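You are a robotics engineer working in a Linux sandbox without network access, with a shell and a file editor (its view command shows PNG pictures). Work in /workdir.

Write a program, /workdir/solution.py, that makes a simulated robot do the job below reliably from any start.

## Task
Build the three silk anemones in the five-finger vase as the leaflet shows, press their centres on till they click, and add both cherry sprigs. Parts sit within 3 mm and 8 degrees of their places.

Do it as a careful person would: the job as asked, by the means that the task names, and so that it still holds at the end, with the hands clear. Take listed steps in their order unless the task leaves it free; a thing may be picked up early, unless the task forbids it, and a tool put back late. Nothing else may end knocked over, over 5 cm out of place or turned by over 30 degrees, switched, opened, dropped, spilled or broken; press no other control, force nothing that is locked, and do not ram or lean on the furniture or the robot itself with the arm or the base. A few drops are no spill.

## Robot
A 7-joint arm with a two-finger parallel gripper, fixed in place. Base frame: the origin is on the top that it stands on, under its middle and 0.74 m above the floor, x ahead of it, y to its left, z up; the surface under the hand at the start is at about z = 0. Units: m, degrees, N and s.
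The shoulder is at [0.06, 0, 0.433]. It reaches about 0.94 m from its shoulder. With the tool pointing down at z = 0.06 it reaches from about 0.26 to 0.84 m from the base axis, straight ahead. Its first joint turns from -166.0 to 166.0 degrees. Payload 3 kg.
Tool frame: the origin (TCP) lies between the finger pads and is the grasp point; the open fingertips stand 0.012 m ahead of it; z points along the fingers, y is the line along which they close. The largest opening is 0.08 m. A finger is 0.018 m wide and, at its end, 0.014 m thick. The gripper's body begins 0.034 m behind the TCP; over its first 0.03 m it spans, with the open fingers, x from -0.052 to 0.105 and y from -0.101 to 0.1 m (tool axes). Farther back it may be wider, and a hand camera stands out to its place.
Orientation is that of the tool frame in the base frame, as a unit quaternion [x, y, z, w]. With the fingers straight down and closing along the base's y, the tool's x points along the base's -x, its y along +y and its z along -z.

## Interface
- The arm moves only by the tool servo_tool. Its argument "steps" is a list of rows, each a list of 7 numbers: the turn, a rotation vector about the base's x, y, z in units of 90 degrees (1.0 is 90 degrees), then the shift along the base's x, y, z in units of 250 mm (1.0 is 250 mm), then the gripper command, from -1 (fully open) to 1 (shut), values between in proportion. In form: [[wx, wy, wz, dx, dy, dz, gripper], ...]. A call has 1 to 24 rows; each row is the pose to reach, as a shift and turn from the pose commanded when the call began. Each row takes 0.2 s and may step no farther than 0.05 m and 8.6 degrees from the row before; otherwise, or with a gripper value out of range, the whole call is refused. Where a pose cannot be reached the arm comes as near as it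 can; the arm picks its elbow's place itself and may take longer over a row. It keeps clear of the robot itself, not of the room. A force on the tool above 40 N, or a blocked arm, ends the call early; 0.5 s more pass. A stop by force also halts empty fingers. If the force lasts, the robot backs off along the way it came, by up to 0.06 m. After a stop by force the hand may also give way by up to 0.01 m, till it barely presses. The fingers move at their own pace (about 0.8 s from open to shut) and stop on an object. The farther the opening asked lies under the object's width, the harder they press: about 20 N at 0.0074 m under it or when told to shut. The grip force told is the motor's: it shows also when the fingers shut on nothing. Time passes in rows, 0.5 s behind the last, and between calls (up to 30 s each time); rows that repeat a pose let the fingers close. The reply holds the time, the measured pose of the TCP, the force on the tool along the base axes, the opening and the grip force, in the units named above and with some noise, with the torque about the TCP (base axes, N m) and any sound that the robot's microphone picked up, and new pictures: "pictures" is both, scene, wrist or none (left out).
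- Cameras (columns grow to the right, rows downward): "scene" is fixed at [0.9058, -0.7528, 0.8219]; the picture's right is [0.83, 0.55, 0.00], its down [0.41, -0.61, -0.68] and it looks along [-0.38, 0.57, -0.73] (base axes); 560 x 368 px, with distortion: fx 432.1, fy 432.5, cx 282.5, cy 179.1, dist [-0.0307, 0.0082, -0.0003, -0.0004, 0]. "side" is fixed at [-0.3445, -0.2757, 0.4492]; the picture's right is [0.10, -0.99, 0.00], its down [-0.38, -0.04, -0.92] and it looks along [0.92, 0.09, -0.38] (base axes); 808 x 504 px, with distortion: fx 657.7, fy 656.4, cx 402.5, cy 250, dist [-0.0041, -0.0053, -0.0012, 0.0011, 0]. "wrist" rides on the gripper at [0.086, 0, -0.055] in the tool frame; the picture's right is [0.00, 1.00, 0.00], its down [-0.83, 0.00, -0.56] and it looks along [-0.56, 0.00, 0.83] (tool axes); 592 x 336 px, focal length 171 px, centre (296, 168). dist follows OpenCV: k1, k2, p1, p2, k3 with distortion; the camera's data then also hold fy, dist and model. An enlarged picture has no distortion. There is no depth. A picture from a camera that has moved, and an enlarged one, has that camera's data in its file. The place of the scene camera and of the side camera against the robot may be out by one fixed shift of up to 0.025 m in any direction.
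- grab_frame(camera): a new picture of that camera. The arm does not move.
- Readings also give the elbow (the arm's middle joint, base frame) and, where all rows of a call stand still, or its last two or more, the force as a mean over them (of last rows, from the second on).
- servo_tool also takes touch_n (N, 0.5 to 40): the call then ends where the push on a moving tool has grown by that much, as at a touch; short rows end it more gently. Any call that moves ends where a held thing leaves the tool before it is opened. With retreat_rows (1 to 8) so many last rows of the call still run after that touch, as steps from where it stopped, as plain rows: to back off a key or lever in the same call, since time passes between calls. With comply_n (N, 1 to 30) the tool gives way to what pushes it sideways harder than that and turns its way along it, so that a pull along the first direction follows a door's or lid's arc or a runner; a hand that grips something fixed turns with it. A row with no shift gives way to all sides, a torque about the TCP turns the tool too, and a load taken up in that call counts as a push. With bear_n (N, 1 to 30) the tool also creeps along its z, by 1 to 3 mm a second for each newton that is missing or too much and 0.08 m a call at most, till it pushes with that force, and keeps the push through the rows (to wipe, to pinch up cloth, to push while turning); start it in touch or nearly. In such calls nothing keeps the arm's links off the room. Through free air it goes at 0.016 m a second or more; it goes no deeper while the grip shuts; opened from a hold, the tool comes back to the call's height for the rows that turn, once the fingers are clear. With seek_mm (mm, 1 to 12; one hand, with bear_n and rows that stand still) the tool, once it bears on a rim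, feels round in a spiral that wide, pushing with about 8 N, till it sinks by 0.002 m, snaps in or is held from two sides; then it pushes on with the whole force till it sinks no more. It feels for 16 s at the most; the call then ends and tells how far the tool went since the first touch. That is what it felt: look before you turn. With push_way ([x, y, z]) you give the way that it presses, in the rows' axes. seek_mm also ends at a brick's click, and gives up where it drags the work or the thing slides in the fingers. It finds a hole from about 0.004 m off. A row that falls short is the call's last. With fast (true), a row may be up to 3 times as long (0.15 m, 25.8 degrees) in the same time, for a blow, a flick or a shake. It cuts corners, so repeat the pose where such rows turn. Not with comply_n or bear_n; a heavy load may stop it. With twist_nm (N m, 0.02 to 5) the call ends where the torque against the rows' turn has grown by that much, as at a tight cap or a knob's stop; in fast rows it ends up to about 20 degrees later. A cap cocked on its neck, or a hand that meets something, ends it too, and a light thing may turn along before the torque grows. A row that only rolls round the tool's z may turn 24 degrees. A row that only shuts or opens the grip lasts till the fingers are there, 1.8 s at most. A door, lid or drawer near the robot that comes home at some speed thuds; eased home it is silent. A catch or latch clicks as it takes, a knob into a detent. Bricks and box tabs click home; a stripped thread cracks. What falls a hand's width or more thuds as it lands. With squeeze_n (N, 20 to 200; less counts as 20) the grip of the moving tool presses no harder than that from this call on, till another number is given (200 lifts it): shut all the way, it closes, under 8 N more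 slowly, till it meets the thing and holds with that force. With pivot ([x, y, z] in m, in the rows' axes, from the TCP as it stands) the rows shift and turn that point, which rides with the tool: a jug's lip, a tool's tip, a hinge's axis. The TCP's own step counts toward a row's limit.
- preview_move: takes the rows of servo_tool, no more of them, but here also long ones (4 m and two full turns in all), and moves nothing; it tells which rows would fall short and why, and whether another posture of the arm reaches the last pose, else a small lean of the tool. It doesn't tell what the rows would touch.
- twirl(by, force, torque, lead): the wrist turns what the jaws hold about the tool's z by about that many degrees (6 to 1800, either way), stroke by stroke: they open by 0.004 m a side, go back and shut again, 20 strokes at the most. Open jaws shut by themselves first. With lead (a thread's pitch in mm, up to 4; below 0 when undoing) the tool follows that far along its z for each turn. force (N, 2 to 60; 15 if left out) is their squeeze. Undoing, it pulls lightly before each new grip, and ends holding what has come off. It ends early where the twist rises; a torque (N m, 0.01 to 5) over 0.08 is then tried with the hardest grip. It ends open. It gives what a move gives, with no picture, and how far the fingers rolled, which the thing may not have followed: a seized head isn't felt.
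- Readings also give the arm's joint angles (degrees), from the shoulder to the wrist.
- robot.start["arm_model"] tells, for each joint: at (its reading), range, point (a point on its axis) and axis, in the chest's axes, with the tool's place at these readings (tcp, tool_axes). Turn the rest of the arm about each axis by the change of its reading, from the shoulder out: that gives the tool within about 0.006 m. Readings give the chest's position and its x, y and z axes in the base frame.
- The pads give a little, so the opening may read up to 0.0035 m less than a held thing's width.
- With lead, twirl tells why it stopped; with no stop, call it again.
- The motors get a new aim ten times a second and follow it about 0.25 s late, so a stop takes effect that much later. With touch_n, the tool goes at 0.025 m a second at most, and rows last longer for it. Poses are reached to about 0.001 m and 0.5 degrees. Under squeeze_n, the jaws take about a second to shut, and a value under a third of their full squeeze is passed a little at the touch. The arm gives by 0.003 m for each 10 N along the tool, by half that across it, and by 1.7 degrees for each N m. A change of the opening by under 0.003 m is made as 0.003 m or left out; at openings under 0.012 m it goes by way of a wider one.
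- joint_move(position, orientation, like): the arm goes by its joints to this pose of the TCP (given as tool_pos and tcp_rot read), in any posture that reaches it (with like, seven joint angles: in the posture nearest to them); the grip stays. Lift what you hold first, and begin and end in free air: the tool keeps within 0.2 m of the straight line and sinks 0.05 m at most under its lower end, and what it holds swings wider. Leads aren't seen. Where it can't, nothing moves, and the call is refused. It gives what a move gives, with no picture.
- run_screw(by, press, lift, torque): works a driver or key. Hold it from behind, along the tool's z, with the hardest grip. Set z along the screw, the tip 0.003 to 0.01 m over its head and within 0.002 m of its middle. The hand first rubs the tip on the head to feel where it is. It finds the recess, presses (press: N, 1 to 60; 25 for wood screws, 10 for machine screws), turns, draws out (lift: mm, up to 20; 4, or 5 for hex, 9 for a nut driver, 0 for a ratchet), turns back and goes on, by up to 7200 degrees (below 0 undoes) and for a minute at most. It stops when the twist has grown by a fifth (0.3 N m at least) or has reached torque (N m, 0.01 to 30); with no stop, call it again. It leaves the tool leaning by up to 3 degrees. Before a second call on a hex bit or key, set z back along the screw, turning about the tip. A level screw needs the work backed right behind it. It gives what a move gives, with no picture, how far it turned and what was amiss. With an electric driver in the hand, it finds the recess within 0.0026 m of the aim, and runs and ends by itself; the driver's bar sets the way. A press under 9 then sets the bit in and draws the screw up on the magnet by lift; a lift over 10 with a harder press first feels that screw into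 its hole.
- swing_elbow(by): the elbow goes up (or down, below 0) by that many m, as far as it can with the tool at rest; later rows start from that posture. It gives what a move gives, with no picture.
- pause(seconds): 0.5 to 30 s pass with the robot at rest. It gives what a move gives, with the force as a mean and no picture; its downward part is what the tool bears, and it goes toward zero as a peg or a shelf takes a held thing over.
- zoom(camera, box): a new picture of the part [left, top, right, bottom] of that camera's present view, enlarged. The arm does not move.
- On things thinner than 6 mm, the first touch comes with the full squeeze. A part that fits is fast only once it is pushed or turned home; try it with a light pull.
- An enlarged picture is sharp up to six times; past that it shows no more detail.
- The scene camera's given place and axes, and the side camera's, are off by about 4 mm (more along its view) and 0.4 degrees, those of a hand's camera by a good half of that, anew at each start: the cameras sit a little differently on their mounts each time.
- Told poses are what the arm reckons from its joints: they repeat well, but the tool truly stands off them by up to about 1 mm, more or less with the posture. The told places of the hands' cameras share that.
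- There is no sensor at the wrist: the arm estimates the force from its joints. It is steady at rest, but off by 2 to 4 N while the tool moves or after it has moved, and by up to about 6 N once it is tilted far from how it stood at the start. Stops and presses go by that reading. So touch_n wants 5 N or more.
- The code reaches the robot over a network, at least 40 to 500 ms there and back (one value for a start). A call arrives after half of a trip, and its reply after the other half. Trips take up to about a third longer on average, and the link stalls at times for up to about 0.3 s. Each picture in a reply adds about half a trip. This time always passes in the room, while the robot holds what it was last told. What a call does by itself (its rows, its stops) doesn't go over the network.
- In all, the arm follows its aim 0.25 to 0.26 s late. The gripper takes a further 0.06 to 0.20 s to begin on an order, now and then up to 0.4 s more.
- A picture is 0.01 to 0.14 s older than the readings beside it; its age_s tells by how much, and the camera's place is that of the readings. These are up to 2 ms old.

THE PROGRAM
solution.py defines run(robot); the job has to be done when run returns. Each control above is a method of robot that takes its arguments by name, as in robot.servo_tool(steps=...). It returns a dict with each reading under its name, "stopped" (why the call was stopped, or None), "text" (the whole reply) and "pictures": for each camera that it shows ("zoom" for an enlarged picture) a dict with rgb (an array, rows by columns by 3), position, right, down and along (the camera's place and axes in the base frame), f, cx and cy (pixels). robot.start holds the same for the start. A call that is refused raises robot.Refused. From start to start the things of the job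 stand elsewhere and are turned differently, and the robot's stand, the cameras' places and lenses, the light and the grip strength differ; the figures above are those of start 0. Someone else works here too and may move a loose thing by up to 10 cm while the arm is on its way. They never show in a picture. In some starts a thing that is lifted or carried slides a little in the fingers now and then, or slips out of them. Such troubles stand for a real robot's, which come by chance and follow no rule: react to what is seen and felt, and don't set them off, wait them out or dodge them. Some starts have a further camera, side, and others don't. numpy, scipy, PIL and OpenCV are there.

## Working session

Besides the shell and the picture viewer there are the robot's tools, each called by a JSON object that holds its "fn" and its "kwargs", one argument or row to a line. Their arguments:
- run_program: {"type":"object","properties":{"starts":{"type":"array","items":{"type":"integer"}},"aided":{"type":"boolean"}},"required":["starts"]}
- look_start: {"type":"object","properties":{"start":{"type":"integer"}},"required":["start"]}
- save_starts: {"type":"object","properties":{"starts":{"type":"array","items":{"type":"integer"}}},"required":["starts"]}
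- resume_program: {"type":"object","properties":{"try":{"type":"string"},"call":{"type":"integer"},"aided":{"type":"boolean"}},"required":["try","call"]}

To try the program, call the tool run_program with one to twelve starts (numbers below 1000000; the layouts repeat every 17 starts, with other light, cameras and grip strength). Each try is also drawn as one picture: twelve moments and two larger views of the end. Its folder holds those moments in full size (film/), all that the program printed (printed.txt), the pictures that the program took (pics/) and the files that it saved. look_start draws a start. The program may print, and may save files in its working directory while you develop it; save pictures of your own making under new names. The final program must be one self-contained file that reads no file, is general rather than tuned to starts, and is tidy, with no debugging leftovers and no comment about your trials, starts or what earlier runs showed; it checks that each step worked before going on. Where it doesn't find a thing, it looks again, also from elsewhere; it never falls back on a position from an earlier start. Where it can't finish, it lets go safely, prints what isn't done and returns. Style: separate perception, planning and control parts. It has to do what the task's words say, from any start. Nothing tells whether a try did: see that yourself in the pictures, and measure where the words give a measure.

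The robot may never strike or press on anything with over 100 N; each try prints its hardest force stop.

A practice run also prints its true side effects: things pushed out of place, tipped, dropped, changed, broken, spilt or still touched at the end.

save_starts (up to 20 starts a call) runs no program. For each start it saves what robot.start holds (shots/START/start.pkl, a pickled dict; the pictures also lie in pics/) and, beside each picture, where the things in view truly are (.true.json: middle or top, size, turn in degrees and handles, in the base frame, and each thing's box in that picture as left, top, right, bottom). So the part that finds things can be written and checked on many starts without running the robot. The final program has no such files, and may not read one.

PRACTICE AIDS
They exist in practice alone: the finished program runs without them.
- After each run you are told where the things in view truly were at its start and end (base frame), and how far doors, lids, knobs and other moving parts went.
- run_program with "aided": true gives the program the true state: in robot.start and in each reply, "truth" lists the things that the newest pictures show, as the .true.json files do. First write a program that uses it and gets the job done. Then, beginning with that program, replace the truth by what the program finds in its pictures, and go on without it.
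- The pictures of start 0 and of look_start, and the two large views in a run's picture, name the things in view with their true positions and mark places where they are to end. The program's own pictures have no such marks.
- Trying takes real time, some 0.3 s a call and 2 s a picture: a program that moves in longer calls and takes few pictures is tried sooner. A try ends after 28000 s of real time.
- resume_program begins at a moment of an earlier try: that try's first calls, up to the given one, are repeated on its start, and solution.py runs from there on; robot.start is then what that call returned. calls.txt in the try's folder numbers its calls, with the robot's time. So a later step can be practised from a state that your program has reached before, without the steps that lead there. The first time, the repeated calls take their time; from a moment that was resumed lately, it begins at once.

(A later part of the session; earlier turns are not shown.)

```bash
cd /workdir; ls; wc -l dev/src/*; cat dev/build.sh; ls runs | tail -20
```

```text
dev
pics
runs
shots
solution.py
start0
    12 dev/src/00_head.py
   113 dev/src/10_geometry.py
   188 dev/src/15_things.py
   129 dev/src/20_pictures.py
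   228 dev/src/22_survey.py
   249 dev/src/24_fit.py
   329 dev/src/26_parts.py
   402 dev/src/30_kinematics.py
   235 dev/src/34_plans.py
   134 dev/src/40_control.py
    64 dev/src/42_mover.py
   212 dev/src/46_lookout.py
   330 dev/src/50_task.py
  2625 total
#!/bin/bash
# build.sh [extra files appended]  -> solution.py ; dev/sol.py is the same without extras
cd /workdir; cat dev/src/[0-9]*.py > dev/sol.py; cat dev/sol.py "$@" > solution.py; python3 -c "import ast;ast.parse(open('/workdir/solution.py').read())"
023_start20
023_start21
023_start23
023_start24
023_start27
023_start28
023_start29
023_start30
023_start31
023_start33
027_start21
028_start33
029_start33
030_start17
030_start18
030_start20
030_start21
030_start25
030_start28
031_start21
```

```bash
cd /workdir; cat dev/src/50_task.py
```

```text
# ======================================================================================
# The job
# ======================================================================================

@dataclass(frozen=True)
class Step:
    tube: int
    kind: Kind
    colour: str

    def __str__(self):
        return f"{Part(self.kind, self.colour, None)} for tube {self.tube + 1}"


FLOWERS = {0: "red", 4: "blue", 2: "white"}    # tube and colour; the tall middle one is dressed last
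STEPS = ([Step(2, LONG_STEM, "green"), Step(0, SHORT_STEM, "green"), Step(4, SHORT_STEM, "green")]
         + [Step(tube, kind, colour or petals)
            for kind, colour in ((CALYX, "green"), (LARGE_RING, None), (SMALL_RING, None), (CENTRE, "dark"))
            for tube, petals in FLOWERS.items()]
         + [Step(1, SPRIG, "pink"), Step(3, SPRIG, "pink")])


class Job:
    ATTEMPTS = 12

    def __init__(self, robot):
        self.first_pictures = [Picture(data) for data in robot.start["pictures"].values()]
        self.scene = Scene()
        self.mover = Mover(robot, self.scene)
        self.arm, self.planner, self.lookout = self.mover.arm, self.mover.planner, Lookout(self.mover)
        self.todo = list(STEPS)
        self.failed_grasps, self.failed_placings = [], []    # the tool's rotations that didn't work in this step

    # ---- picking up ----

    def restock(self, kind, colour, near=None):
        """Find the parts of this sort that are still needed but not known."""
        needed = sum(step.kind is kind and step.colour == colour and not self.placed(step) for step in self.todo)
        for _ in range(needed):
            if len(self.scene.stock(kind, colour)) >= needed or not self.lookout.find(kind, colour, near):
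                break

    def plan_grasp(self, part, grasp):
        return self.planner.grasp(self.mover.space([part]), part, grasp, self.arm.q, self.failed_grasps)

    def choose(self, step, parts):
        """The part, its spot in the hand and the plan that serve best for both taking and placing."""
        best, placings = (np.inf, None, None, None), {}
        for part, grasp in sorted(((part, grasp) for part in parts for grasp in grasps_of(part)),
                                  key=lambda option: abs(pitch_of(option[1].held))):
            pitch = round(pitch_of(grasp.held))
            cost = abs(pitch) * 0.05
            if cost >= best[0] or not step.kind.pitches[0] <= pitch <= step.kind.pitches[1]:
                continue
            if pitch not in placings:
                placings[pitch] = self.plan_placing(step.tube, step.kind, grasp.held)
            cost += placings[pitch].cost if placings[pitch] else np.inf
            plan = cost < best[0] and self.plan_grasp(part, grasp)
            if plan and cost + plan.cost < best[0]:
                best = (cost + plan.cost, part, grasp.held, plan)
        return best[1:]

    def pick(self, part, held, plan):
        arm, mover, kind = self.arm, self.mover, part.kind
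        self.failed_grasps.append(plan.work.R)
        arm.grip(open_width(kind))
        mover.travel(plan)
        self.lookout.measure(part, 0.012)
        back = plan.ready.p - plan.work.p
        grasp = pose_holding(held, part.spot, plan.work.R)
        arm.line(grasp.shifted(back * 0.6), rest=0)
        try:
            if not arm.line(grasp, touch_n=8):
                raise Missing(part, part.middle)
            self.lookout.measure(part, 0.004)
            arm.settle(pose_holding(held, part.spot, plan.work.R))
            arm.grip(0.0)
            if not kind.widths[0] < arm.opening < kind.widths[1]:
                arm.grip(open_width(kind))
                raise Missing(part, part.middle)
            mover.part, mover.held = part, part.spot.in_tool(arm.pose)
            self.scene.loose.remove(part)
            self.failed_grasps.pop()
        finally:
            arm.line(arm.aim.shifted(back), step=0.01)
        mover.check_hold()

    def set_down(self):
        """Leave the held part on a free place of the table; returns that place."""
        arm, mover, kind = self.arm, self.mover, self.mover.part.kind
        plan = self.planner.setting_down(mover.space(), self.scene.table, kind, mover.held, arm.q)
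        mover.travel(plan)
        arm.line(plan.work, touch_n=6)
        place = mover.held.in_base(arm.pose).at(kind.height / 2)
        mover.let_go()
        arm.grip(open_width(kind))
        arm.line(plan.ready)
        return place

    def shift(self, parts):
        """Move one of the parts to where, or turn it so that, it can be taken better."""
        for part, grasp in ((part, grasp) for ways in (grasps_of, edge_grasps_of)
                            for part in parts for grasp in ways(part)):
            plan = self.plan_grasp(part, grasp)
            if plan:
                self.pick(part, grasp.held, plan)
                return self.restock(part.kind, part.colour, self.set_down())
        raise Trouble(f"the {parts[0]} is out of the hand's reach")

    def clear_tight_places(self):
        """Move away the parts that the growing flowers would shut in."""
        for part in [part for part in self.scene.loose if not part.sunk]:
            later = replace(self.scene, loose=[], stacks=[[] for _ in self.scene.stacks])
            for step in STEPS[:max(i for i, step in enumerate(STEPS) if step.kind is part.kind)]:
                later.stacks[step.tube].append(Part(step.kind, step.colour, later.seat(step.tube, step.kind)))
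            space = Space(self.mover.kin, later.spheres(), later.walls())
            if not any(self.planner.grasp(space, part, grasp, self.arm.q) for grasp in grasps_of(part)):
                try:
                    self.shift([part])
                except Trouble as trouble:
                    self.mend(trouble)

    def take(self, step):
        """Get a part into the hand so that it can be put in place, or at least nearer to that."""
        if not self.scene.stock(step.kind, step.colour):
            self.restock(step.kind, step.colour)
        parts = self.scene.stock(step.kind, step.colour)
        if not parts:
            raise Lost("it isn't to be seen")
        part, held, plan = self.choose(step, parts)
        if plan:
            self.pick(part, held, plan)
        else:
            self.shift(parts)

    # ---- putting in place ----

    def placed(self, step):
        return any(part.kind is step.kind for part in self.scene.stacks[step.tube])

    def plan_placing(self, tube, kind, held, squeeze=0.0):
        scene, entry = self.scene, self.scene.entry(tube)
        home = (entry.foot - scene.seat(tube, kind).foot) @ entry.axis
        return self.planner.placing(self.mover.space(scene.stacks[tube][:1]), kind, held, entry,
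                                    (least_depth(kind), home), self.arm.q, self.failed_placings, squeeze)

    def bring(self, tube):
        """Carry the held part over its place; the depth that it may go to, None if it can't be made out."""
        mover = self.mover
        for _ in range(4):
            plan, entry = self.plan_placing(tube, mover.part.kind, mover.held, 0.003), self.scene.entry(tube)
            if plan is None:
                raise Trouble(f"no way to put the {mover.part} in place")
            depth = (entry.foot - plan.work.to_base(mover.held.foot)) @ entry.axis
            mover.travel(plan)
            moved = self.lookout.measure_held()
            if moved is None or moved < 0.004:
                return None if moved is None else depth
        return None

    def insert(self, tube, entry, depth, wary):
        """Lower the held part into the tube or onto the pin; whether it went far enough.

        When wary, the hand looks at the part on the way and backs out if it has moved in the fingers.
        """
        arm, mover, least = self.arm, self.mover, least_depth(self.mover.part.kind)

        def reached():
            mover.check_hold()
            return (entry.foot - arm.pose.to_base(mover.held.foot)) @ entry.axis

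        def sound():
            return not wary or self.lookout.still_holds(tube, reached())
        level = pose_holding(mover.held, entry, arm.pose.R)
        above = level.shifted(entry.axis * ((arm.pose.p - level.p) @ entry.axis))
        near = level.shifted(entry.axis * 0.003)
        arm.line(above, rest=0)
        if not arm.line(near, step=0.005, touch_n=8):
            if reached() < -0.004 and arm.touched:
                mover.held = Spot(mover.held.at(reached()), mover.held.axis)
        elif arm.settle(near) and sound():
            bottom = arm.aim.shifted(-entry.axis * (0.003 + depth))
            for _ in range(2):
                arm.line(bottom, step=0.004, touch_n=8)
                if not least < reached() < depth - 0.003:
                    break
            _log("DEPTH", mover.part, tube, round(reached() * 1000, 1), round(depth * 1000, 1))
            if reached() > least - 0.0015 and sound():
                return True
        arm.line(above)
        mover.check_hold()
        return False

    def seated(self, step):
        """The step's part as it would sit home."""
        sunk = Vase.DEPTH - Vase.FUNNEL_DEPTH if step.kind in RODS else 0.0
        return Part(step.kind, step.colour, self.scene.seat(step.tube, step.kind), sunk)

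    def release(self, step):
        """Let the part drop home and draw back; False if it has stayed in the fingers."""
        arm, mover, part, held = self.arm, self.mover, self.seated(step), self.mover.held
        mover.let_go()
        while arm.asked < open_width(step.kind) - 0.003 and not self.lookout.sees_home(step.tube, part):
            arm.grip(arm.asked + 0.004)
        arm.line(arm.aim.shifted(part.spot.axis * HOVER), step=0.015)
        if self.lookout.sees_home(step.tube, part):
            self.scene.stacks[step.tube].append(part)
            return True
        arm.grip(0.0)
        if arm.opening < step.kind.widths[0]:
            raise Missing(part, part.spot.foot)
        mover.part, mover.held = part, held
        return False

    def place(self, step):
        unseen = 0
        for attempt in range(6):
            depth = self.bring(step.tube)
            entry = None if depth is None else self.lookout.measure_entry(step.tube)
            if entry and self.insert(step.tube, entry, depth, attempt < 4) and self.release(step):
                return
            self.failed_placings.append(self.arm.pose.R)
            unseen += depth is not None and entry is None
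            if unseen == 2:
                raise VaseMoved("the vase isn't where it was")
        raise Trouble(f"the {self.mover.part} doesn't go on")

    def press(self, tube):
        """Press the centre on till it clicks."""
        arm, stack = self.arm, self.scene.stacks[tube]
        centre, axis = stack[-1], stack[-1].spot.axis
        arm.grip(0.0)
        plan = self.planner.pressing(self.mover.space([stack[0], centre]),
                                     Spot(centre.spot.at(CENTRE.height), axis), arm.q)
        self.mover.travel(plan)
        arm.line(plan.work.shifted(axis * 0.008))
        for force in (12, 16, 20, 25):
            arm.line(plan.work.shifted(-axis * 0.012), step=0.003, touch_n=force)
            _log("PRESS", force, ((arm.pose.p - plan.work.p) @ axis * 1000).round(2))
            if arm.clicked:
                break
        arm.line(plan.ready)
        if not arm.clicked:
            raise Missing(stack.pop(), centre.spot.foot)

    # ---- the order of the work ----

    def mend(self, trouble, step=None):
        """Bring the scene and the hand into a state from which the work can go on."""
        scene, part = self.scene, self.mover.part
        if isinstance(trouble, VaseMoved):
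            self.lookout.look_again(doubt_vase=True)
        elif part is not None:
            self.restock(part.kind, part.colour, self.set_down())
        elif isinstance(trouble, Missing):
            if trouble.part in scene.loose:
                scene.loose.remove(trouble.part)
            elif step and np.linalg.norm((trouble.near - scene.entry(step.tube).foot)[:2]) < 0.06:
                part = self.seated(step)
                scene.stacks[step.tube].append(part)
                if not self.lookout.sees_home(step.tube, part, from_sides=True):
                    scene.stacks[step.tube].pop()
            self.restock(trouble.part.kind, trouble.part.colour, trouble.near)

    def do_step(self, step):
        """Returns None when the step is done, else what kept it from being done."""
        trouble, self.failed_grasps, self.failed_placings, self.arm.clicked = None, [], [], False
        for _ in range(self.ATTEMPTS):
            try:
                if trouble:
                    self.mend(trouble, step)
                    trouble = None
                if not self.placed(step) and self.mover.part is None:
                    self.take(step)
                if self.mover.part is not None:
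                    self.place(step)
                if self.placed(step):
                    if step.kind is CENTRE and not self.arm.clicked:
                        self.press(step.tube)
                    return None
            except Lost as lost:
                return lost
            except Trouble as new:
                trouble = new
        return trouble or Trouble("it can't be taken so that it would go on")

    def empty_hand(self):
        """Put down whatever the hand still holds: on a free place, else gently on what lies under it."""
        arm = self.arm
        try:
            if self.mover.part is not None:
                self.set_down()
        except Trouble:
            if self.mover.part is not None:
                start = arm.aim
                arm.line(start.shifted(UP * (0.02 - start.p[2])), touch_n=6)
                self.mover.let_go()
                arm.line(start)

    def prepare(self):
        self.lookout.survey(self.first_pictures)
        try:
            for step in STEPS:
                self.restock(step.kind, step.colour)
            self.clear_tight_places()
        except Trouble:
            self.empty_hand()

    def run(self):
        try:
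            self.prepare()
        except Trouble as trouble:
            return print(f"Nothing is done: {trouble}.")
        spoilt = set()
        for step in STEPS:
            trouble = "the part under it is lacking" if step.tube in spoilt else self.do_step(step)
            self.todo.remove(step)
            if trouble:
                spoilt.add(step.tube)
                self.empty_hand()
                print(f"Not done: the {step}: {trouble}.")
        self.mover.rise(0.3)
        if not spoilt:
            print("Done: three anemones and two sprigs stand in the vase.")


def run(robot):
    Job(robot).run()
```

```bash
cd /workdir; cat dev/src/46_lookout.py dev/src/42_mover.py
```

```text
# ======================================================================================
# Control: looking
# ======================================================================================

class Lookout:
    """Takes the hand's camera to where things can be seen, and keeps the scene up to date."""

    def __init__(self, mover):
        self.mover, self.arm, self.planner, self.scene = mover, mover.arm, mover.planner, mover.scene
        self.overviews = 0

    def look_at(self, part, margin):
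        kind, spot = part.kind, part.spot
        return self.arm.look(np.vstack([circle(spot.at(height), spot.axis, kind.radius + margin, 8)
                                        for height in (part.sunk - margin / 2, kind.height + margin / 2)]))

    def from_sides(self, target, distance, shot, count=2, slants=(25, 15, 35), yaws=YAWS[::2], costs=0.0):
        """Pictures of the target, each from another side."""
        space, pictures, costs = self.mover.space(), [], np.zeros(len(yaws)) + costs
        for _ in range(count + 1):
            plan = len(pictures) < count and self.planner.view(space, target, distance, yaws, slants, self.arm.q,
                                                               self.mover.load, costs)
            if not plan:
                break
            if self.mover.reach(plan, space):
                pictures.append(shot())
            costs += 20 * np.maximum(heading(yaws) @ unit(plan.ready.R[:, 0] * [-1, -1, 0]) - 0.3, 0)
        return pictures

    # ---- the table as a whole ----

    def overview(self):
        """Pictures of the whole table from high above, from other places than the last time."""
        table, arm, pictures = self.scene.table, self.arm, []
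        if self.scene.known:
            space = self.mover.space()
        else:
            self.mover.rise(0.33)
            space = self.mover.unknown_space()
        outward = np.sign(table.along @ (table.middle - self.mover.kin.shoulder))
        under = ((0.5, 0.3), (0.7, 0.5), (0.35, 0.1))[self.overviews % 3]
        self.overviews += 1
        for place in np.array([(0, 1), (1, 1), (1, -1), (0, -1), (-1, -1), (-1, 1)]) * outward:
            target = table.share(*(place * [0.6, 0.5]))
            plan = self.planner.overhead(space, table.share(*(place * under)), target, table.along * outward,
                                         arm.q, self.mover.load)
            if self.mover.reach(plan, space):
                pictures.append(arm.look_ahead(target))
        if not pictures:
            raise Trouble("the arm can't get above the table")
        return pictures

    def survey(self, first_pictures):
        """Find the table and all that stands on it."""
        scene, arm = self.scene, self.arm
        scene.table = find_table(first_pictures) or find_table(arm.look_from_afar())
        if scene.table is None:
            raise Trouble("the table isn't to be seen")
        for _ in range(4):
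            pictures = self.overview()
            arm.cast = np.median([picture.own_cast() for picture in pictures], 0)
            scene.table = find_table(pictures) or scene.table
            self.note_fixtures(pictures)
            if scene.known and self.locate_vase(calibrate=True):
                break
        else:
            raise Trouble("the vase, the rack and the leaflet aren't all to be seen")
        self.note_fixtures([picture.correct(arm.camera_error) for picture in pictures], keep_vase=True)
        scene.loose += find_loose(pictures, scene.table, scene.spheres())
        self.look_at_rack()

    def note_fixtures(self, pictures, keep_vase=False):
        scene = self.scene
        scene.leaflet = find_leaflet(pictures, scene.table) or scene.leaflet
        vase = None if keep_vase else find_vase(pictures, scene.table)
        if vase is not None:
            scene.move_vase(vase)
        rack = find_rack(pictures, scene.table, scene.vase)
        if rack is not None and (scene.rack is None or rack.apart(scene.rack) > 0.012):
            scene.loose = [part for part in scene.loose if not part.sunk] + [
                Part(LONG_STEM, "", rack.hole(index), Rack.DEPTH) for index in range(len(Rack.HOLES))]
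        scene.rack = rack or scene.rack

    def look_again(self, doubt_vase=False):
        """A new overview; whatever has moved is noted anew or forgotten. Returns its pictures."""
        scene = self.scene
        pictures = self.overview()
        vase = find_vase(pictures, scene.table)
        moved = vase is not None and vase.apart(scene.vase) > 0.012
        self.note_fixtures(pictures, keep_vase=not moved)
        scene.loose = [part for part in scene.loose if not shows_gone(part, pictures)]
        if moved or doubt_vase:
            self.locate_vase()
        return pictures

    def locate_vase(self, calibrate=False):
        """Measure the vase from several sides, and with it how the hand's camera sits; whether all views agree."""
        scene, arm, vase = self.scene, self.arm, self.scene.vase
        turns = np.radians(np.arange(0, 360, 15))
        pictures = self.from_sides(vase.mouth(2).foot, 0.15 if calibrate else 0.27,
                                   lambda: arm.look(vase.spheres()[-70:, :3]), 4 if calibrate else 2, (35, 25, 15),
                                   vase.yaw + np.pi / 4 + turns, 0.5 * np.abs(np.sin(2 * turns)))
        if not pictures:
            return False
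        vase, fit = fit_vase(vase, pictures, 0.012, np.array([0.003] * 3 + [0.3] * 3) * calibrate,
                             [tube for tube, stack in enumerate(scene.stacks) if stack],
                             scene.spheres([vase] + [part for part in scene.loose if not part.colour]))
        if min(fit.supports) < 0.35:
            return False
        arm.camera_error = fit.camera_error
        scene.move_vase(vase)
        return True

    def look_at_rack(self):
        """Note anew what stands in the rack."""
        scene, rack = self.scene, self.scene.rack
        corners = rack.place([(along, 0, height) for along in (-0.11, 0.11) for height in (0.0, 0.17)])
        turns = np.radians([side + turn_ for side in (90, 270) for turn_ in (0, -20, 20, -40, 40)])
        pictures = self.from_sides(corners.mean(0), 0.27, lambda: self.arm.look(corners), 1, (40, 30),
                                   rack.yaw + turns, np.abs(np.cos(turns)))
        if pictures:
            scene.loose = [part for part in scene.loose if not part.sunk] + find_racked(pictures, rack)

    # ---- a part that has gone astray ----

    def find(self, kind, colour, near=None):
        """Look for one more such part: in the rack, round a place, then all over the table."""
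        scene, arm, tried = self.scene, self.arm, []
        count = len(scene.stock(kind, colour))
        looks = [self.look_again, self.look_again]
        if near is not None:
            near = near * [1, 1, 0]
            looks.insert(0, lambda: self.from_sides(near, 0.33, lambda: arm.look_ahead(near), slants=(10, 20, 30)))
        for look in looks:
            if kind in RODS:
                self.look_at_rack()
            if len(scene.stock(kind, colour)) > count:
                return True
            places = stray_places(kind, colour, look(), scene.table, scene.spheres())
            for place in [place for place in places
                          if all(np.linalg.norm(place - other) > 0.008 for other in tried)][:3]:
                tried.append(place)
                if self.examine(kind, colour, place):
                    return True
        return False

    def examine(self, kind, colour, place):
        """Look closely at a place; whether a part lies there that wasn't known."""
        scene, target = self.scene, place + UP * 0.008
        distance, size = (0.24, 0.1) if kind in RODS else (0.19, kind.radius + 0.02)
        pictures = self.from_sides(target, distance, lambda: self.arm.look(circle(target, UP, size, 8)))
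        part = pictures and fit_fallen(kind, colour, resting_spots(kind, place, pictures), pictures, scene.spheres())
        if not part or any(np.linalg.norm(part.middle - other.middle) < 0.008 for other in scene.stock(kind, colour)):
            return False
        scene.loose.append(part)
        return True

    # ---- close looks from where the hand is ----

    def measure(self, part, radius):
        """Look at a part that rests on the table or in the rack."""
        picture, upright = self.look_at(part, radius), part.spot.axis[2] > 0.9
        lean, spin = 1.5 if part.sunk else 0.0, 0.0 if upright else 4.0
        frame = Pose(part.spot.at(part.sunk) if upright else part.middle, np.eye(3))
        spot, fit = fit_part(part, [picture], frame, [radius / 2, radius / 2, 0.0002, lean, lean, spin], radius,
                             self.scene.spheres([part]))
        if fit.support >= (SURE if upright else 0.3) and fit.visible > 0.1:
            part.spot = spot
        elif not (blossoms_show(picture, part.spot) if part.kind is SPRIG else radius < 0.005 and fit.support > 0.25):
            raise Missing(part, part.middle)

    def measure_held(self):
        """Look at the held part: how far it has moved in the fingers, None if it can't be made out."""
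        mover, part, before = self.mover, self.mover.part, self.mover.held
        part.spot, part.sunk = before.in_base(self.arm.pose), 0.0
        spot, fit = fit_held(part, self.look_at(part, 0.008))
        if fit.support < (0.3 if part.kind in RODS else SURE):
            return None
        part.spot, mover.held = spot, spot.in_tool(self.arm.pose)
        return np.linalg.norm(mover.held.foot - before.foot) + 0.03 * np.linalg.norm(mover.held.axis - before.axis)

    def measure_entry(self, tube):
        """Look at the mouth or the pin that the held part goes to; None if it doesn't show there."""
        scene, stack, entry = self.scene, self.scene.stacks[tube], self.scene.entry(tube)
        blockers = np.vstack([scene.spheres(stack + [scene.vase]), self.mover.part.spheres()])
        if not stack:
            spot, fit = fit_mouth(entry, [self.arm.look(circle(entry.foot, entry.axis, 0.025, 8))], 0.005, blockers)
            return spot if fit.support > 0.3 else None
        picture = self.arm.look(np.vstack([circle(entry.at(z), entry.axis, 0.018, 8) for z in (0.004, -0.035)]))
        fit = fit_pin(stack, [picture], 0.005, blockers)
        if fit.support <= 0.3:
            return None
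        scene.move_stack(tube, fit.move)
        return scene.entry(tube)

    def still_holds(self, tube, depth):
        """Whether the held part, this deep under its entry, is still where it was in the fingers."""
        scene, part = self.scene, self.mover.part
        shown = replace(part, spot=self.mover.held.in_base(self.arm.pose), sunk=max(depth, 0.0) * (part.kind in RODS))
        picture = self.look_at(shown, 0.025 if part.kind in RODS else 0.008)
        return still_held(shown, picture, scene.spheres(scene.stacks[tube] + [scene.vase]))

    def sees_home(self, tube, part, from_sides=False):
        """Whether the part shows at its seat, from where the hand is or from two other sides."""
        scene, stack = self.scene, self.scene.stacks[tube]
        if from_sides:
            pictures = self.from_sides(part.spot.at(part.kind.height), 0.14, lambda: self.look_at(part, 0.01))
        else:
            pictures = [self.look_at(part, 0.01)]
        return bool(pictures) and sits_home(part, stack, pictures, scene.spheres(stack + [scene.vase]))


class Mover:
    """Takes the hand, with what it holds, through the known scene."""

    def __init__(self, robot, scene):
        self.arm, self.kin, self.scene = Arm(robot), Kinematics(robot.start), scene
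        self.planner = Planner(self.kin, self.arm.mount)
        self.part = self.held = None     # what the fingers hold, and its spot in tool axes

    @property
    def load(self):
        return None if self.part is None else Load(self.part.kind, self.held)

    def space(self, without=()):
        return Space(self.kin, self.scene.spheres(without), self.scene.walls())

    def unknown_space(self):
        """Before the room is known: high over the table, and inside each long edge that may have a wall."""
        table = self.scene.table
        walls = [(table.share(0, side) - side * table.across * 0.02, -side * table.across) for side in (1, -1)]
        walls = [wall for wall in walls
                 if Space(self.kin, robot_stand(), [wall]).gap(self.arm.q[None], Arm.FULL_OPENING)[0] > -0.06]
        lid = sheet(table.share(-1, -1) + UP * 0.2, *(2 * Table.HALF[:, None] * [table.along, table.across]), 0.08)
        lid = lid[np.linalg.norm((lid - self.kin.shoulder)[:, :2], axis=1) > 0.2]
        return Space(self.kin, np.vstack([robot_stand(), balls(lid, 0.06)]), walls)

    def check_hold(self):
        if self.part is not None and (self.arm.slipped or self.arm.opening < self.part.kind.widths[0]):
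            self.arm.grip(0.0)
            if self.arm.opening < self.part.kind.widths[0]:
                part, near = self.part, self.held.in_base(self.arm.pose).foot
                self.part = self.held = None
                raise Missing(part, near)

    def let_go(self):
        """Open the fingers gently, and no farther than the part needs."""
        width, kind = self.arm.opening, self.part.kind
        self.part = self.held = None
        self.arm.grip(width + 0.004)
        self.arm.grip(max(width + 0.008, 2 * kind.radius + 0.006))

    def rise(self, height):
        self.arm.line(self.arm.aim.shifted(UP * max(height - self.arm.aim.p[2], 0.0)), rest=0)

    def reach(self, plan, space=None):
        """Go to the plan's pose in free air; whether there was a way."""
        way = plan and find_way(space or self.space(), self.arm.opening, self.load, self.arm.q, plan.q)
        return bool(way) and all(self._hop(q) for q in way)

    def travel(self, plan):
        if not self.reach(plan):
            raise Trouble("no free way for the arm")

    def _hop(self, q, splits=3):
        """One straight move of the joints; in halves where the arm won't take it whole."""
        arm, pose = self.arm, self.kin.forward(q)
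        arrived = arm.joint_move(pose, q)
        if arrived is None and splits:
            return self._hop((arm.q + q) / 2, splits - 1) and self._hop(q, splits - 1)
        if arrived is None:
            arrived = arm.line(pose)
        self.check_hold()
        return arrived
```

```bash
cd /workdir; cat dev/src/40_control.py dev/src/34_plans.py
```

```text
# ======================================================================================
# Control: moving
# ======================================================================================

class Trouble(Exception):
    """A step didn't work out."""


class Missing(Trouble):
    """A part isn't where it was thought to be; it may lie near this place."""

    def __init__(self, part, near):
        super().__init__(f"the {part} isn't where it should be")
        self.part, self.near = part, near


class Lost(Trouble):
    """A part wasn't found anywhere."""


class VaseMoved(Trouble):
    """The vase doesn't show where it was."""


class Arm:
    """The robot's controls in metres and poses, with the pose it was last told kept track of."""

    FULL_OPENING = 0.08
    FINEST = 5500.0      # pixels for a metre; finer pictures show more than the known shapes hold

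    def __init__(self, robot):
        self.robot = robot
        self.clicked = self.touched = False
        self._read(robot.start)
        self.aim = self.pose
        self.asked = min(self.opening, self.FULL_OPENING)
        self.camera_error, self.cast = np.zeros(6), None
        self.lens = Picture(robot.start["pictures"]["wrist"])
        self.mount = Pose(self.pose.to_tool(self.lens.eye), self.pose.R.T @ self.lens.R)

    def _read(self, reply):
        self.pose = Pose(np.array(reply["tool_pos"], float), Rotation.from_quat(reply["tcp_rot"]).as_matrix())
        self.q = np.radians(reply["joint angles"])
        self.opening = reply["grip_width"]
        self.force = np.array(reply["contact_force"], float)
        self.slipped = "left the tool" in reply["text"]
        self.clicked |= "snap" in reply["text"]

    def _servo(self, rows, end, **options):
        """Send the rows; True if all of them ran."""
        reply = self.robot.servo_tool(steps=[[float(x) for x in row] for row in rows], **options)
        self._read(reply)
        self.touched = bool(reply["stopped"]) and not self.slipped
        cut_short = bool(reply["stopped"]) or "out of reach" in reply["text"]
        give = 0.003 + 0.0004 * np.linalg.norm(self.force)
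        if cut_short or np.linalg.norm(self.pose.p - end.p) > give:
            self.aim = self.pose
            return False
        self.aim = end
        return True

    def _rows(self, target, step):
        shift, spin = target.p - self.aim.p, rotvec_of(target.R @ self.aim.R.T)
        count = max(1, int(np.ceil(max(np.linalg.norm(shift) / step, np.degrees(np.linalg.norm(spin)) / 6))))
        grip = float(np.clip(1 - 2 * self.asked / self.FULL_OPENING, -1, 1))
        shares = np.arange(1, count + 1) / count
        return [[*(spin * s / (np.pi / 2)), *(shift * s / 0.25), grip] for s in shares], shift, spin

    def line(self, target, step=0.02, rest=1, **options):
        """Straight move; False if a touch, a force or the arm's reach ended it early."""
        while True:
            rows, shift, spin = self._rows(target, step)
            if len(rows) + rest <= 24:
                return self._servo(rows + rows[-1:] * rest, target, **options)
            share = min(20, len(rows) - 1) / len(rows)
            end = Pose(self.aim.p + shift * share, turn(spin * share) @ self.aim.R)
            if not self._servo(rows[:min(20, len(rows) - 1)], end, **options):
                return False

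    def settle(self, target, within=0.0003, tries=3):
        """Go to the target and take out what the joints' friction leaves over."""
        if not self.line(target):
            return False
        for _ in range(tries):
            miss = target.p - self.pose.p
            if np.linalg.norm(miss) < within * 1.5:
                break
            if not self.line(self.aim.shifted(miss * 0.8)):
                return False
        return True

    def grip(self, opening, **options):
        self.asked = opening
        self.line(self.aim, rest=2, **options)

    def joint_move(self, pose, q):
        """Whether the arm arrived; None if it refused to go."""
        try:
            reply = self.robot.joint_move(position=[float(x) for x in pose.p],
                                          orientation=[float(x) for x in Rotation.from_matrix(pose.R).as_quat()],
                                          like=[float(x) for x in np.degrees(q)])
        except self.robot.Refused:
            return None
        self._read(reply)
        arrived = not reply["stopped"] and np.linalg.norm(self.pose.p - pose.p) < 0.004
        self.aim = pose if arrived else self.pose
        return arrived

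    def _pixels(self, points):
        self.lens.told = Pose(self.pose.to_base(self.mount.p), self.pose.R @ self.mount.R)
        return np.clip(self.lens.correct(self.camera_error).project(points), 0, self.lens.size)

    def _zoom(self, middle, factor):
        half = self.lens.size / factor / 2
        middle = np.clip(middle, half, self.lens.size - half)
        reply = self.robot.zoom(camera="wrist", box=[float(x) for x in (*(middle - half), *(middle + half))])
        return Picture(reply["pictures"]["zoom"], self.camera_error, self.pose, self.opening, self.cast)

    def look(self, points):
        """A picture of the hand's camera, enlarged so far as these points stay in it."""
        uv = self._pixels(points)
        factor = (self.lens.size / np.maximum(np.ptp(uv, axis=0), 1)).min()
        factor = min(factor, self.FINEST / self.lens.scale(np.mean(points, 0)))
        return self._zoom((uv.min(0) + uv.max(0)) / 2, np.clip(factor, 1.05, 6.0))

    def look_ahead(self, target):
        """All that the hand's camera sees short of the fingers, round the target."""
        return self._zoom([self._pixels(target)[0], 0.0], 1.56)

    def look_from_afar(self):
        """Pictures of the cameras that are fixed in the room."""
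        names = [name for name in self.robot.start["pictures"] if name != "wrist"]
        return [Picture(self.robot.grab_frame(camera=name)["pictures"][name]) for name in names]


# ======================================================================================
# Planning: views, grasps and placings
# ======================================================================================

YAWS = np.radians(np.arange(0.0, 360.0, 10.0))
HOVER = 0.045


@dataclass
class Plan:
    """A pose in free air with its posture, and the pose that the hand goes on to from there."""
    cost: float
    q: np.ndarray
    ready: Pose
    work: Pose


@dataclass
class Grasp:
    """Where a part will lie in tool axes, and the tool's rotations that take it so."""
    held: Spot
    turns: np.ndarray


def pose_holding(held, target, near):
    """The tool's pose that puts a spot given in tool axes on the target, turned least from near."""
    axis = near @ held.axis
    R = turn(unit(np.cross(axis, target.axis)) * np.radians(angle_between(axis, target.axis))) @ near
    return Pose(target.foot - R @ held.foot, R)


def up_in_tool(pitch):
    return UP @ tool_rotation(0.0, pitch)


def pitch_of(held):
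    """The tool's pitch at which the held part stands upright."""
    return np.degrees(np.arctan2(-held.axis[0], -held.axis[2]))


def pad_stretch(pitch, height):
    """The two ends of the pads' stretch that lies this high over their lowest corner, in tool axes."""
    pad = sheet(np.array([-0.009, 0, -0.009]), [0.018, 0, 0], [0, 0, 0.021], 0.0005)
    above = pad @ up_in_tool(pitch)
    stretch = pad[np.abs(above - above.min() - height) < 0.0004]
    return stretch[[stretch[:, 0].argmin(), stretch[:, 0].argmax()]]


def grasps_of(part):
    """The ways to take a part that stands upright, lies on its side or is upside down."""
    kind, spot = part.kind, part.spot
    if spot.axis[2] > 0.5:
        return [Grasp(Spot(-up_in_tool(pitch) * (kind.hold + 0.012 * np.cos(np.radians(pitch))
                                                 + 0.009 * abs(np.sin(np.radians(pitch)))), up_in_tool(pitch)),
                      tool_rotation(YAWS, pitch, spot.axis))
                for pitch in (0, -10, 10, -20, 20, -30, -40, -48) + (30, 40) * (kind in RODS)]
    if spot.axis[2] < -0.5:
        ways = [(pitch, tool_rotation(YAWS, pitch, -spot.axis)) for pitch in (-45, -35, 0)]
    else:
        yaw = np.arctan2(spot.axis[1], spot.axis[0])
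        ways = [(pitch, tool_rotation([yaw + side], pitch)) for pitch in (-45, -30, -15, 0, 20) for side in (0, np.pi)]
    height = np.clip(spot.at(kind.waist)[2] - 0.001, 0.002, 0.009)
    return [Grasp(Spot(pad_stretch(pitch, height).mean(0) - spot.axis @ turns[0] * kind.waist, spot.axis @ turns[0]),
                  turns) for pitch, turns in ways]


def edge_grasps_of(part):
    """Ways to take a standing part with the very edges of the pads; only good for moving it on the table."""
    kind, found = part.kind, []
    if part.spot.axis[2] > 0.9:
        for beyond, pitch in product((-0.002, 0.12 * kind.radius, 0.25 * kind.radius), (0, -20, 20, -35, -48, -54)):
            ends, up = pad_stretch(pitch, 0.005), up_in_tool(pitch)
            found += [Grasp(Spot(end + unit(end - other) * beyond - up * kind.waist, up), tool_rotation(YAWS, pitch))
                      for end, other in (ends, ends[::-1])]
    return found


def release_pitch(kind, held):
    """The tool's pitch for leaving a part on the table: a rod lying, the rest so that they end upright."""
    pitch = pitch_of(held)
    if kind in RODS:
        return np.clip(pitch - np.copysign(90, pitch), -45, 25)
    return 45 if pitch > 55 else np.clip(pitch, -45, 25)


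def open_width(kind):
    return min(0.08, max(0.024, kind.widths[1] + 0.012))


def least_depth(kind):
    """How far the part's foot has to be under its entry before it may be let go."""
    return 0.012 if kind in RODS else 0.0038 if kind is CENTRE else 0.006


def repeats(turns, failed):
    """How many of the failed rotations each of these is like."""
    return sum((np.sum(turns * other, (1, 2)) > 2.4 for other in failed), np.zeros(len(turns)))


def crowding(gap, roomy):
    return np.maximum(0, 1 - gap / roomy) ** 2


class Planner:
    """Chooses among the ways to hold the hand: in reach, clear of things, with a free view."""

    def __init__(self, kinematics, mount):
        self.kin, self.mount = kinematics, mount

    def _best(self, space, ready, work, costs, opening, near):
        best = None
        for i in np.argsort(costs):
            if not np.isfinite(costs[i]) or (best and costs[i] >= best.cost - 0.05):
                break
            poses = [Pose(pose.p[i], pose.R[i]) for pose in (ready, work) if pose]
            posture = space.posture(poses, opening, near)
            if posture and (best is None or costs[i] + posture[0] < best.cost):
                best = Plan(costs[i] + posture[0], posture[1], poses[0], poses[-1])
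        return best

    def _sight(self, space, poses, target):
        return space.sight_gap(poses.p + poses.R @ self.mount.p, target)

    def overhead(self, space, under, target, outward, near, load):
        """The camera high over a place, or as near it as the arm reaches well, aimed at the target
        with the picture's long side along outward."""
        rel = (under - self.kin.shoulder) * [1, 1, 0]
        aside = rel - outward * (rel @ outward)
        rel = aside + outward * max(rel @ outward, np.sqrt(max(0.3 ** 2 - aside @ aside, 0)))
        under = self.kin.shoulder * [1, 1, 0] + unit(rel) * min(np.linalg.norm(rel), 0.6)
        yaw = np.arctan2(outward[1], outward[0]) + np.radians([90, -90, 90, -90])
        eyes = under + np.outer([0.47, 0.47, 0.52, 0.52], UP)
        sight = target - eyes
        R = tool_rotation(yaw, np.degrees(np.arctan2(np.sum(sight * heading(yaw), 1), -sight[:, 2])) - 20)
        poses = Pose(eyes - R @ self.mount.p, R)
        costs = np.where(space.hand_gap(poses, 0.08, load) > 0.02, 0.0, np.inf)
        return self._best(space, poses, None, costs, 0.08, near)

    def view(self, space, target, distance, yaws, slants, near, load, costs):
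        """A pose that shows the target from one of these yaws, each at its cost, and slants (degrees from upright)."""
        aheads = (35, 25, 45)     # of the line of sight, against the tool's axis
        yaw, slant, ahead = (a.ravel() for a in np.meshgrid(yaws, slants, aheads, indexing="ij"))
        R = tool_rotation(yaw, slant - ahead)
        eyes = target + distance * (UP * np.cos(np.radians(slant))[:, None]
                                    - heading(yaw) * np.sin(np.radians(slant))[:, None])
        poses = Pose(eyes - R @ self.mount.p, R)
        sight = np.array([space.sight_gap(eye[None], eye + 0.8 * (target - eye))[0] for eye in eyes])
        costs = (np.repeat(costs, len(slants) * len(aheads)) + 2 * crowding(sight, 0.02)
                 + 0.01 * (np.abs(slant - slants[0]) + np.abs(ahead - aheads[0])))
        return self._best(space, poses, None, np.where(space.hand_gap(poses, 0.08, load) > 0.02, costs, np.inf),
                          0.08, near)

    def grasp(self, space, part, grasp, near, failed=()):
        """The hand over the part and round it; the space holds everything but the part."""
        kind, spot, R = part.kind, part.spot, grasp.turns
        work = Pose(spot.foot - R @ grasp.held.foot, R)
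        back = np.broadcast_to(spot.axis, work.p.shape) if part.sunk else unit(UP - R[:, :, 2])
        ready, opening = work.shifted(back * HOVER), open_width(kind)
        gaps = np.min([space.hand_gap(work.shifted(back * HOVER * share), opening, low_pads=True)
                       for share in (0, 0.5, 1)], 0)
        seen = spot.at(0.05 if kind is SPRIG else kind.height - 0.006) + UP * 0.004
        costs = 3 * crowding(gaps, 0.02) + 2 * repeats(R, failed) + sum(
            2 * crowding(self._sight(space, poses, seen), 0.012) for poses in (ready, work))
        return self._best(space, ready, work, np.where(gaps > 0.003, costs, np.inf), opening, near)

    def _waiting(self, kind, held):
        """Where the entry lies in tool axes while the part waits, so that the camera looks down on it
        past the part."""
        eye = self.mount.p - held.foot
        height = eye @ held.axis
        out = np.linalg.norm(eye - height * held.axis)
        wait = max(0.018 if kind in RODS else 0.025, 0.75 * out - height)
        aside = 0.0
        for above, radius in ((0, 0.008),) if kind in RODS else kind.outline:
            share = (above + wait) / (height + wait)
            if share < 0.8:
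                aside = max(aside, (radius + 0.007 - out * share) / (1 - share))
        return held.foot - held.axis * wait + unit(eye - height * held.axis) * aside, wait

    def placing(self, space, kind, held, entry, depths, near, failed, squeeze):
        """The held part near an entry (a pin's tip or a tube's mouth), and as deep as it may go.

        Depths are those of its foot under the entry: the least at which it may be let go, and where
        it sits home. The fingers may come closer to things than they should by squeeze.
        """
        R = frame_about(entry.axis) @ turn(YAWS[:, None] * UP) @ frame_about(held.axis).T
        level, (waiting, wait) = Pose(entry.foot - R @ held.foot, R), self._waiting(kind, held)
        ready, width, load = Pose(entry.foot - R @ waiting, R), open_width(kind), Load(kind, held)
        gaps = np.min([space.hand_gap(poses, width, load) for poses in (ready, level.shifted(entry.axis * wait))]
                      + [space.hand_gap(level.shifted(-entry.axis * deep), width) + squeeze
                         for deep in (-wait / 2, depths[0])], 0)
        depth, goes = np.full(len(YAWS), depths[0]), gaps > 0.001
        for deeper in np.linspace(*depths, 5)[1:]:
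            goes &= space.hand_gap(level.shifted(-entry.axis * deeper), width) > 0.005
            depth[goes] = deeper
        costs = (3 * crowding(gaps, 0.015) + (depths[1] - depth) * 20
                 + 3 * crowding(self._sight(space, ready, entry.at(0.004)), 0.008)
                 + crowding(self._sight(space, level, entry.at(0.004)), 0.008) + 3 * repeats(R, failed))
        work = level.shifted(-entry.axis * depth[:, None])
        return self._best(space, ready, work, np.where(gaps > 0.001, costs, np.inf), width, near)

    def pressing(self, space, top, near):
        """The shut fingertips over a top, and on it."""
        for pitch in (0, -10, 10, -20, -30):
            R = tool_rotation(YAWS, pitch, top.axis)
            work = Pose(top.at(-0.009) + R[:, :, 2] * -0.021, R)
            ready = work.shifted(top.axis * 0.04)
            gaps = np.minimum(space.hand_gap(ready, 0.0), space.hand_gap(work, 0.0))
            costs = 3 * crowding(gaps, 0.015) + 3 * crowding(self._sight(space, ready, top.at(0.004)), 0.008)
            plan = self._best(space, ready, work, np.where(gaps > 0.002, costs, np.inf), 0.0, near)
            if plan:
                return plan
        return None

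    def setting_down(self, space, table, kind, held, near):
        """The held part over a free place well inside the table, and as low there as the hand goes."""
        pitch, here = release_pitch(kind, held), self.kin.forward(near).p
        up, load = up_in_tool(pitch), Load(kind, held)
        height = max(0.001 - (load.points @ up).min(), 0.002 - (hand_boxes(0.0)[:, CORNERS, np.arange(3)] @ up).min())
        places = table.grid(0.03).points().reshape(-1, 3)
        reach = np.linalg.norm((places - self.kin.shoulder)[:, :2], axis=1)
        free = (cdist(places, space.spheres[:, :3]) - space.spheres[:, 3]).min(1)
        costs = (4 * crowding(free, 0.13) + 6 * crowding(table.room(places), 0.22) + ((reach - 0.52) / 0.2) ** 2
                 + np.linalg.norm(places - here, axis=1))
        R = tool_rotation(YAWS, pitch)
        for place in places[np.argsort(costs)[:12]]:
            work = Pose(np.tile(place + UP * height, (len(YAWS), 1)), R)
            gaps = space.hand_gap(work.shifted(UP * 0.015), open_width(kind), load)
            plan = self._best(space, work.shifted(UP * HOVER), work,
                              np.where(gaps > 0.012, crowding(gaps, 0.02), np.inf), open_width(kind), near)
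            if plan:
                return plan
        return None
```

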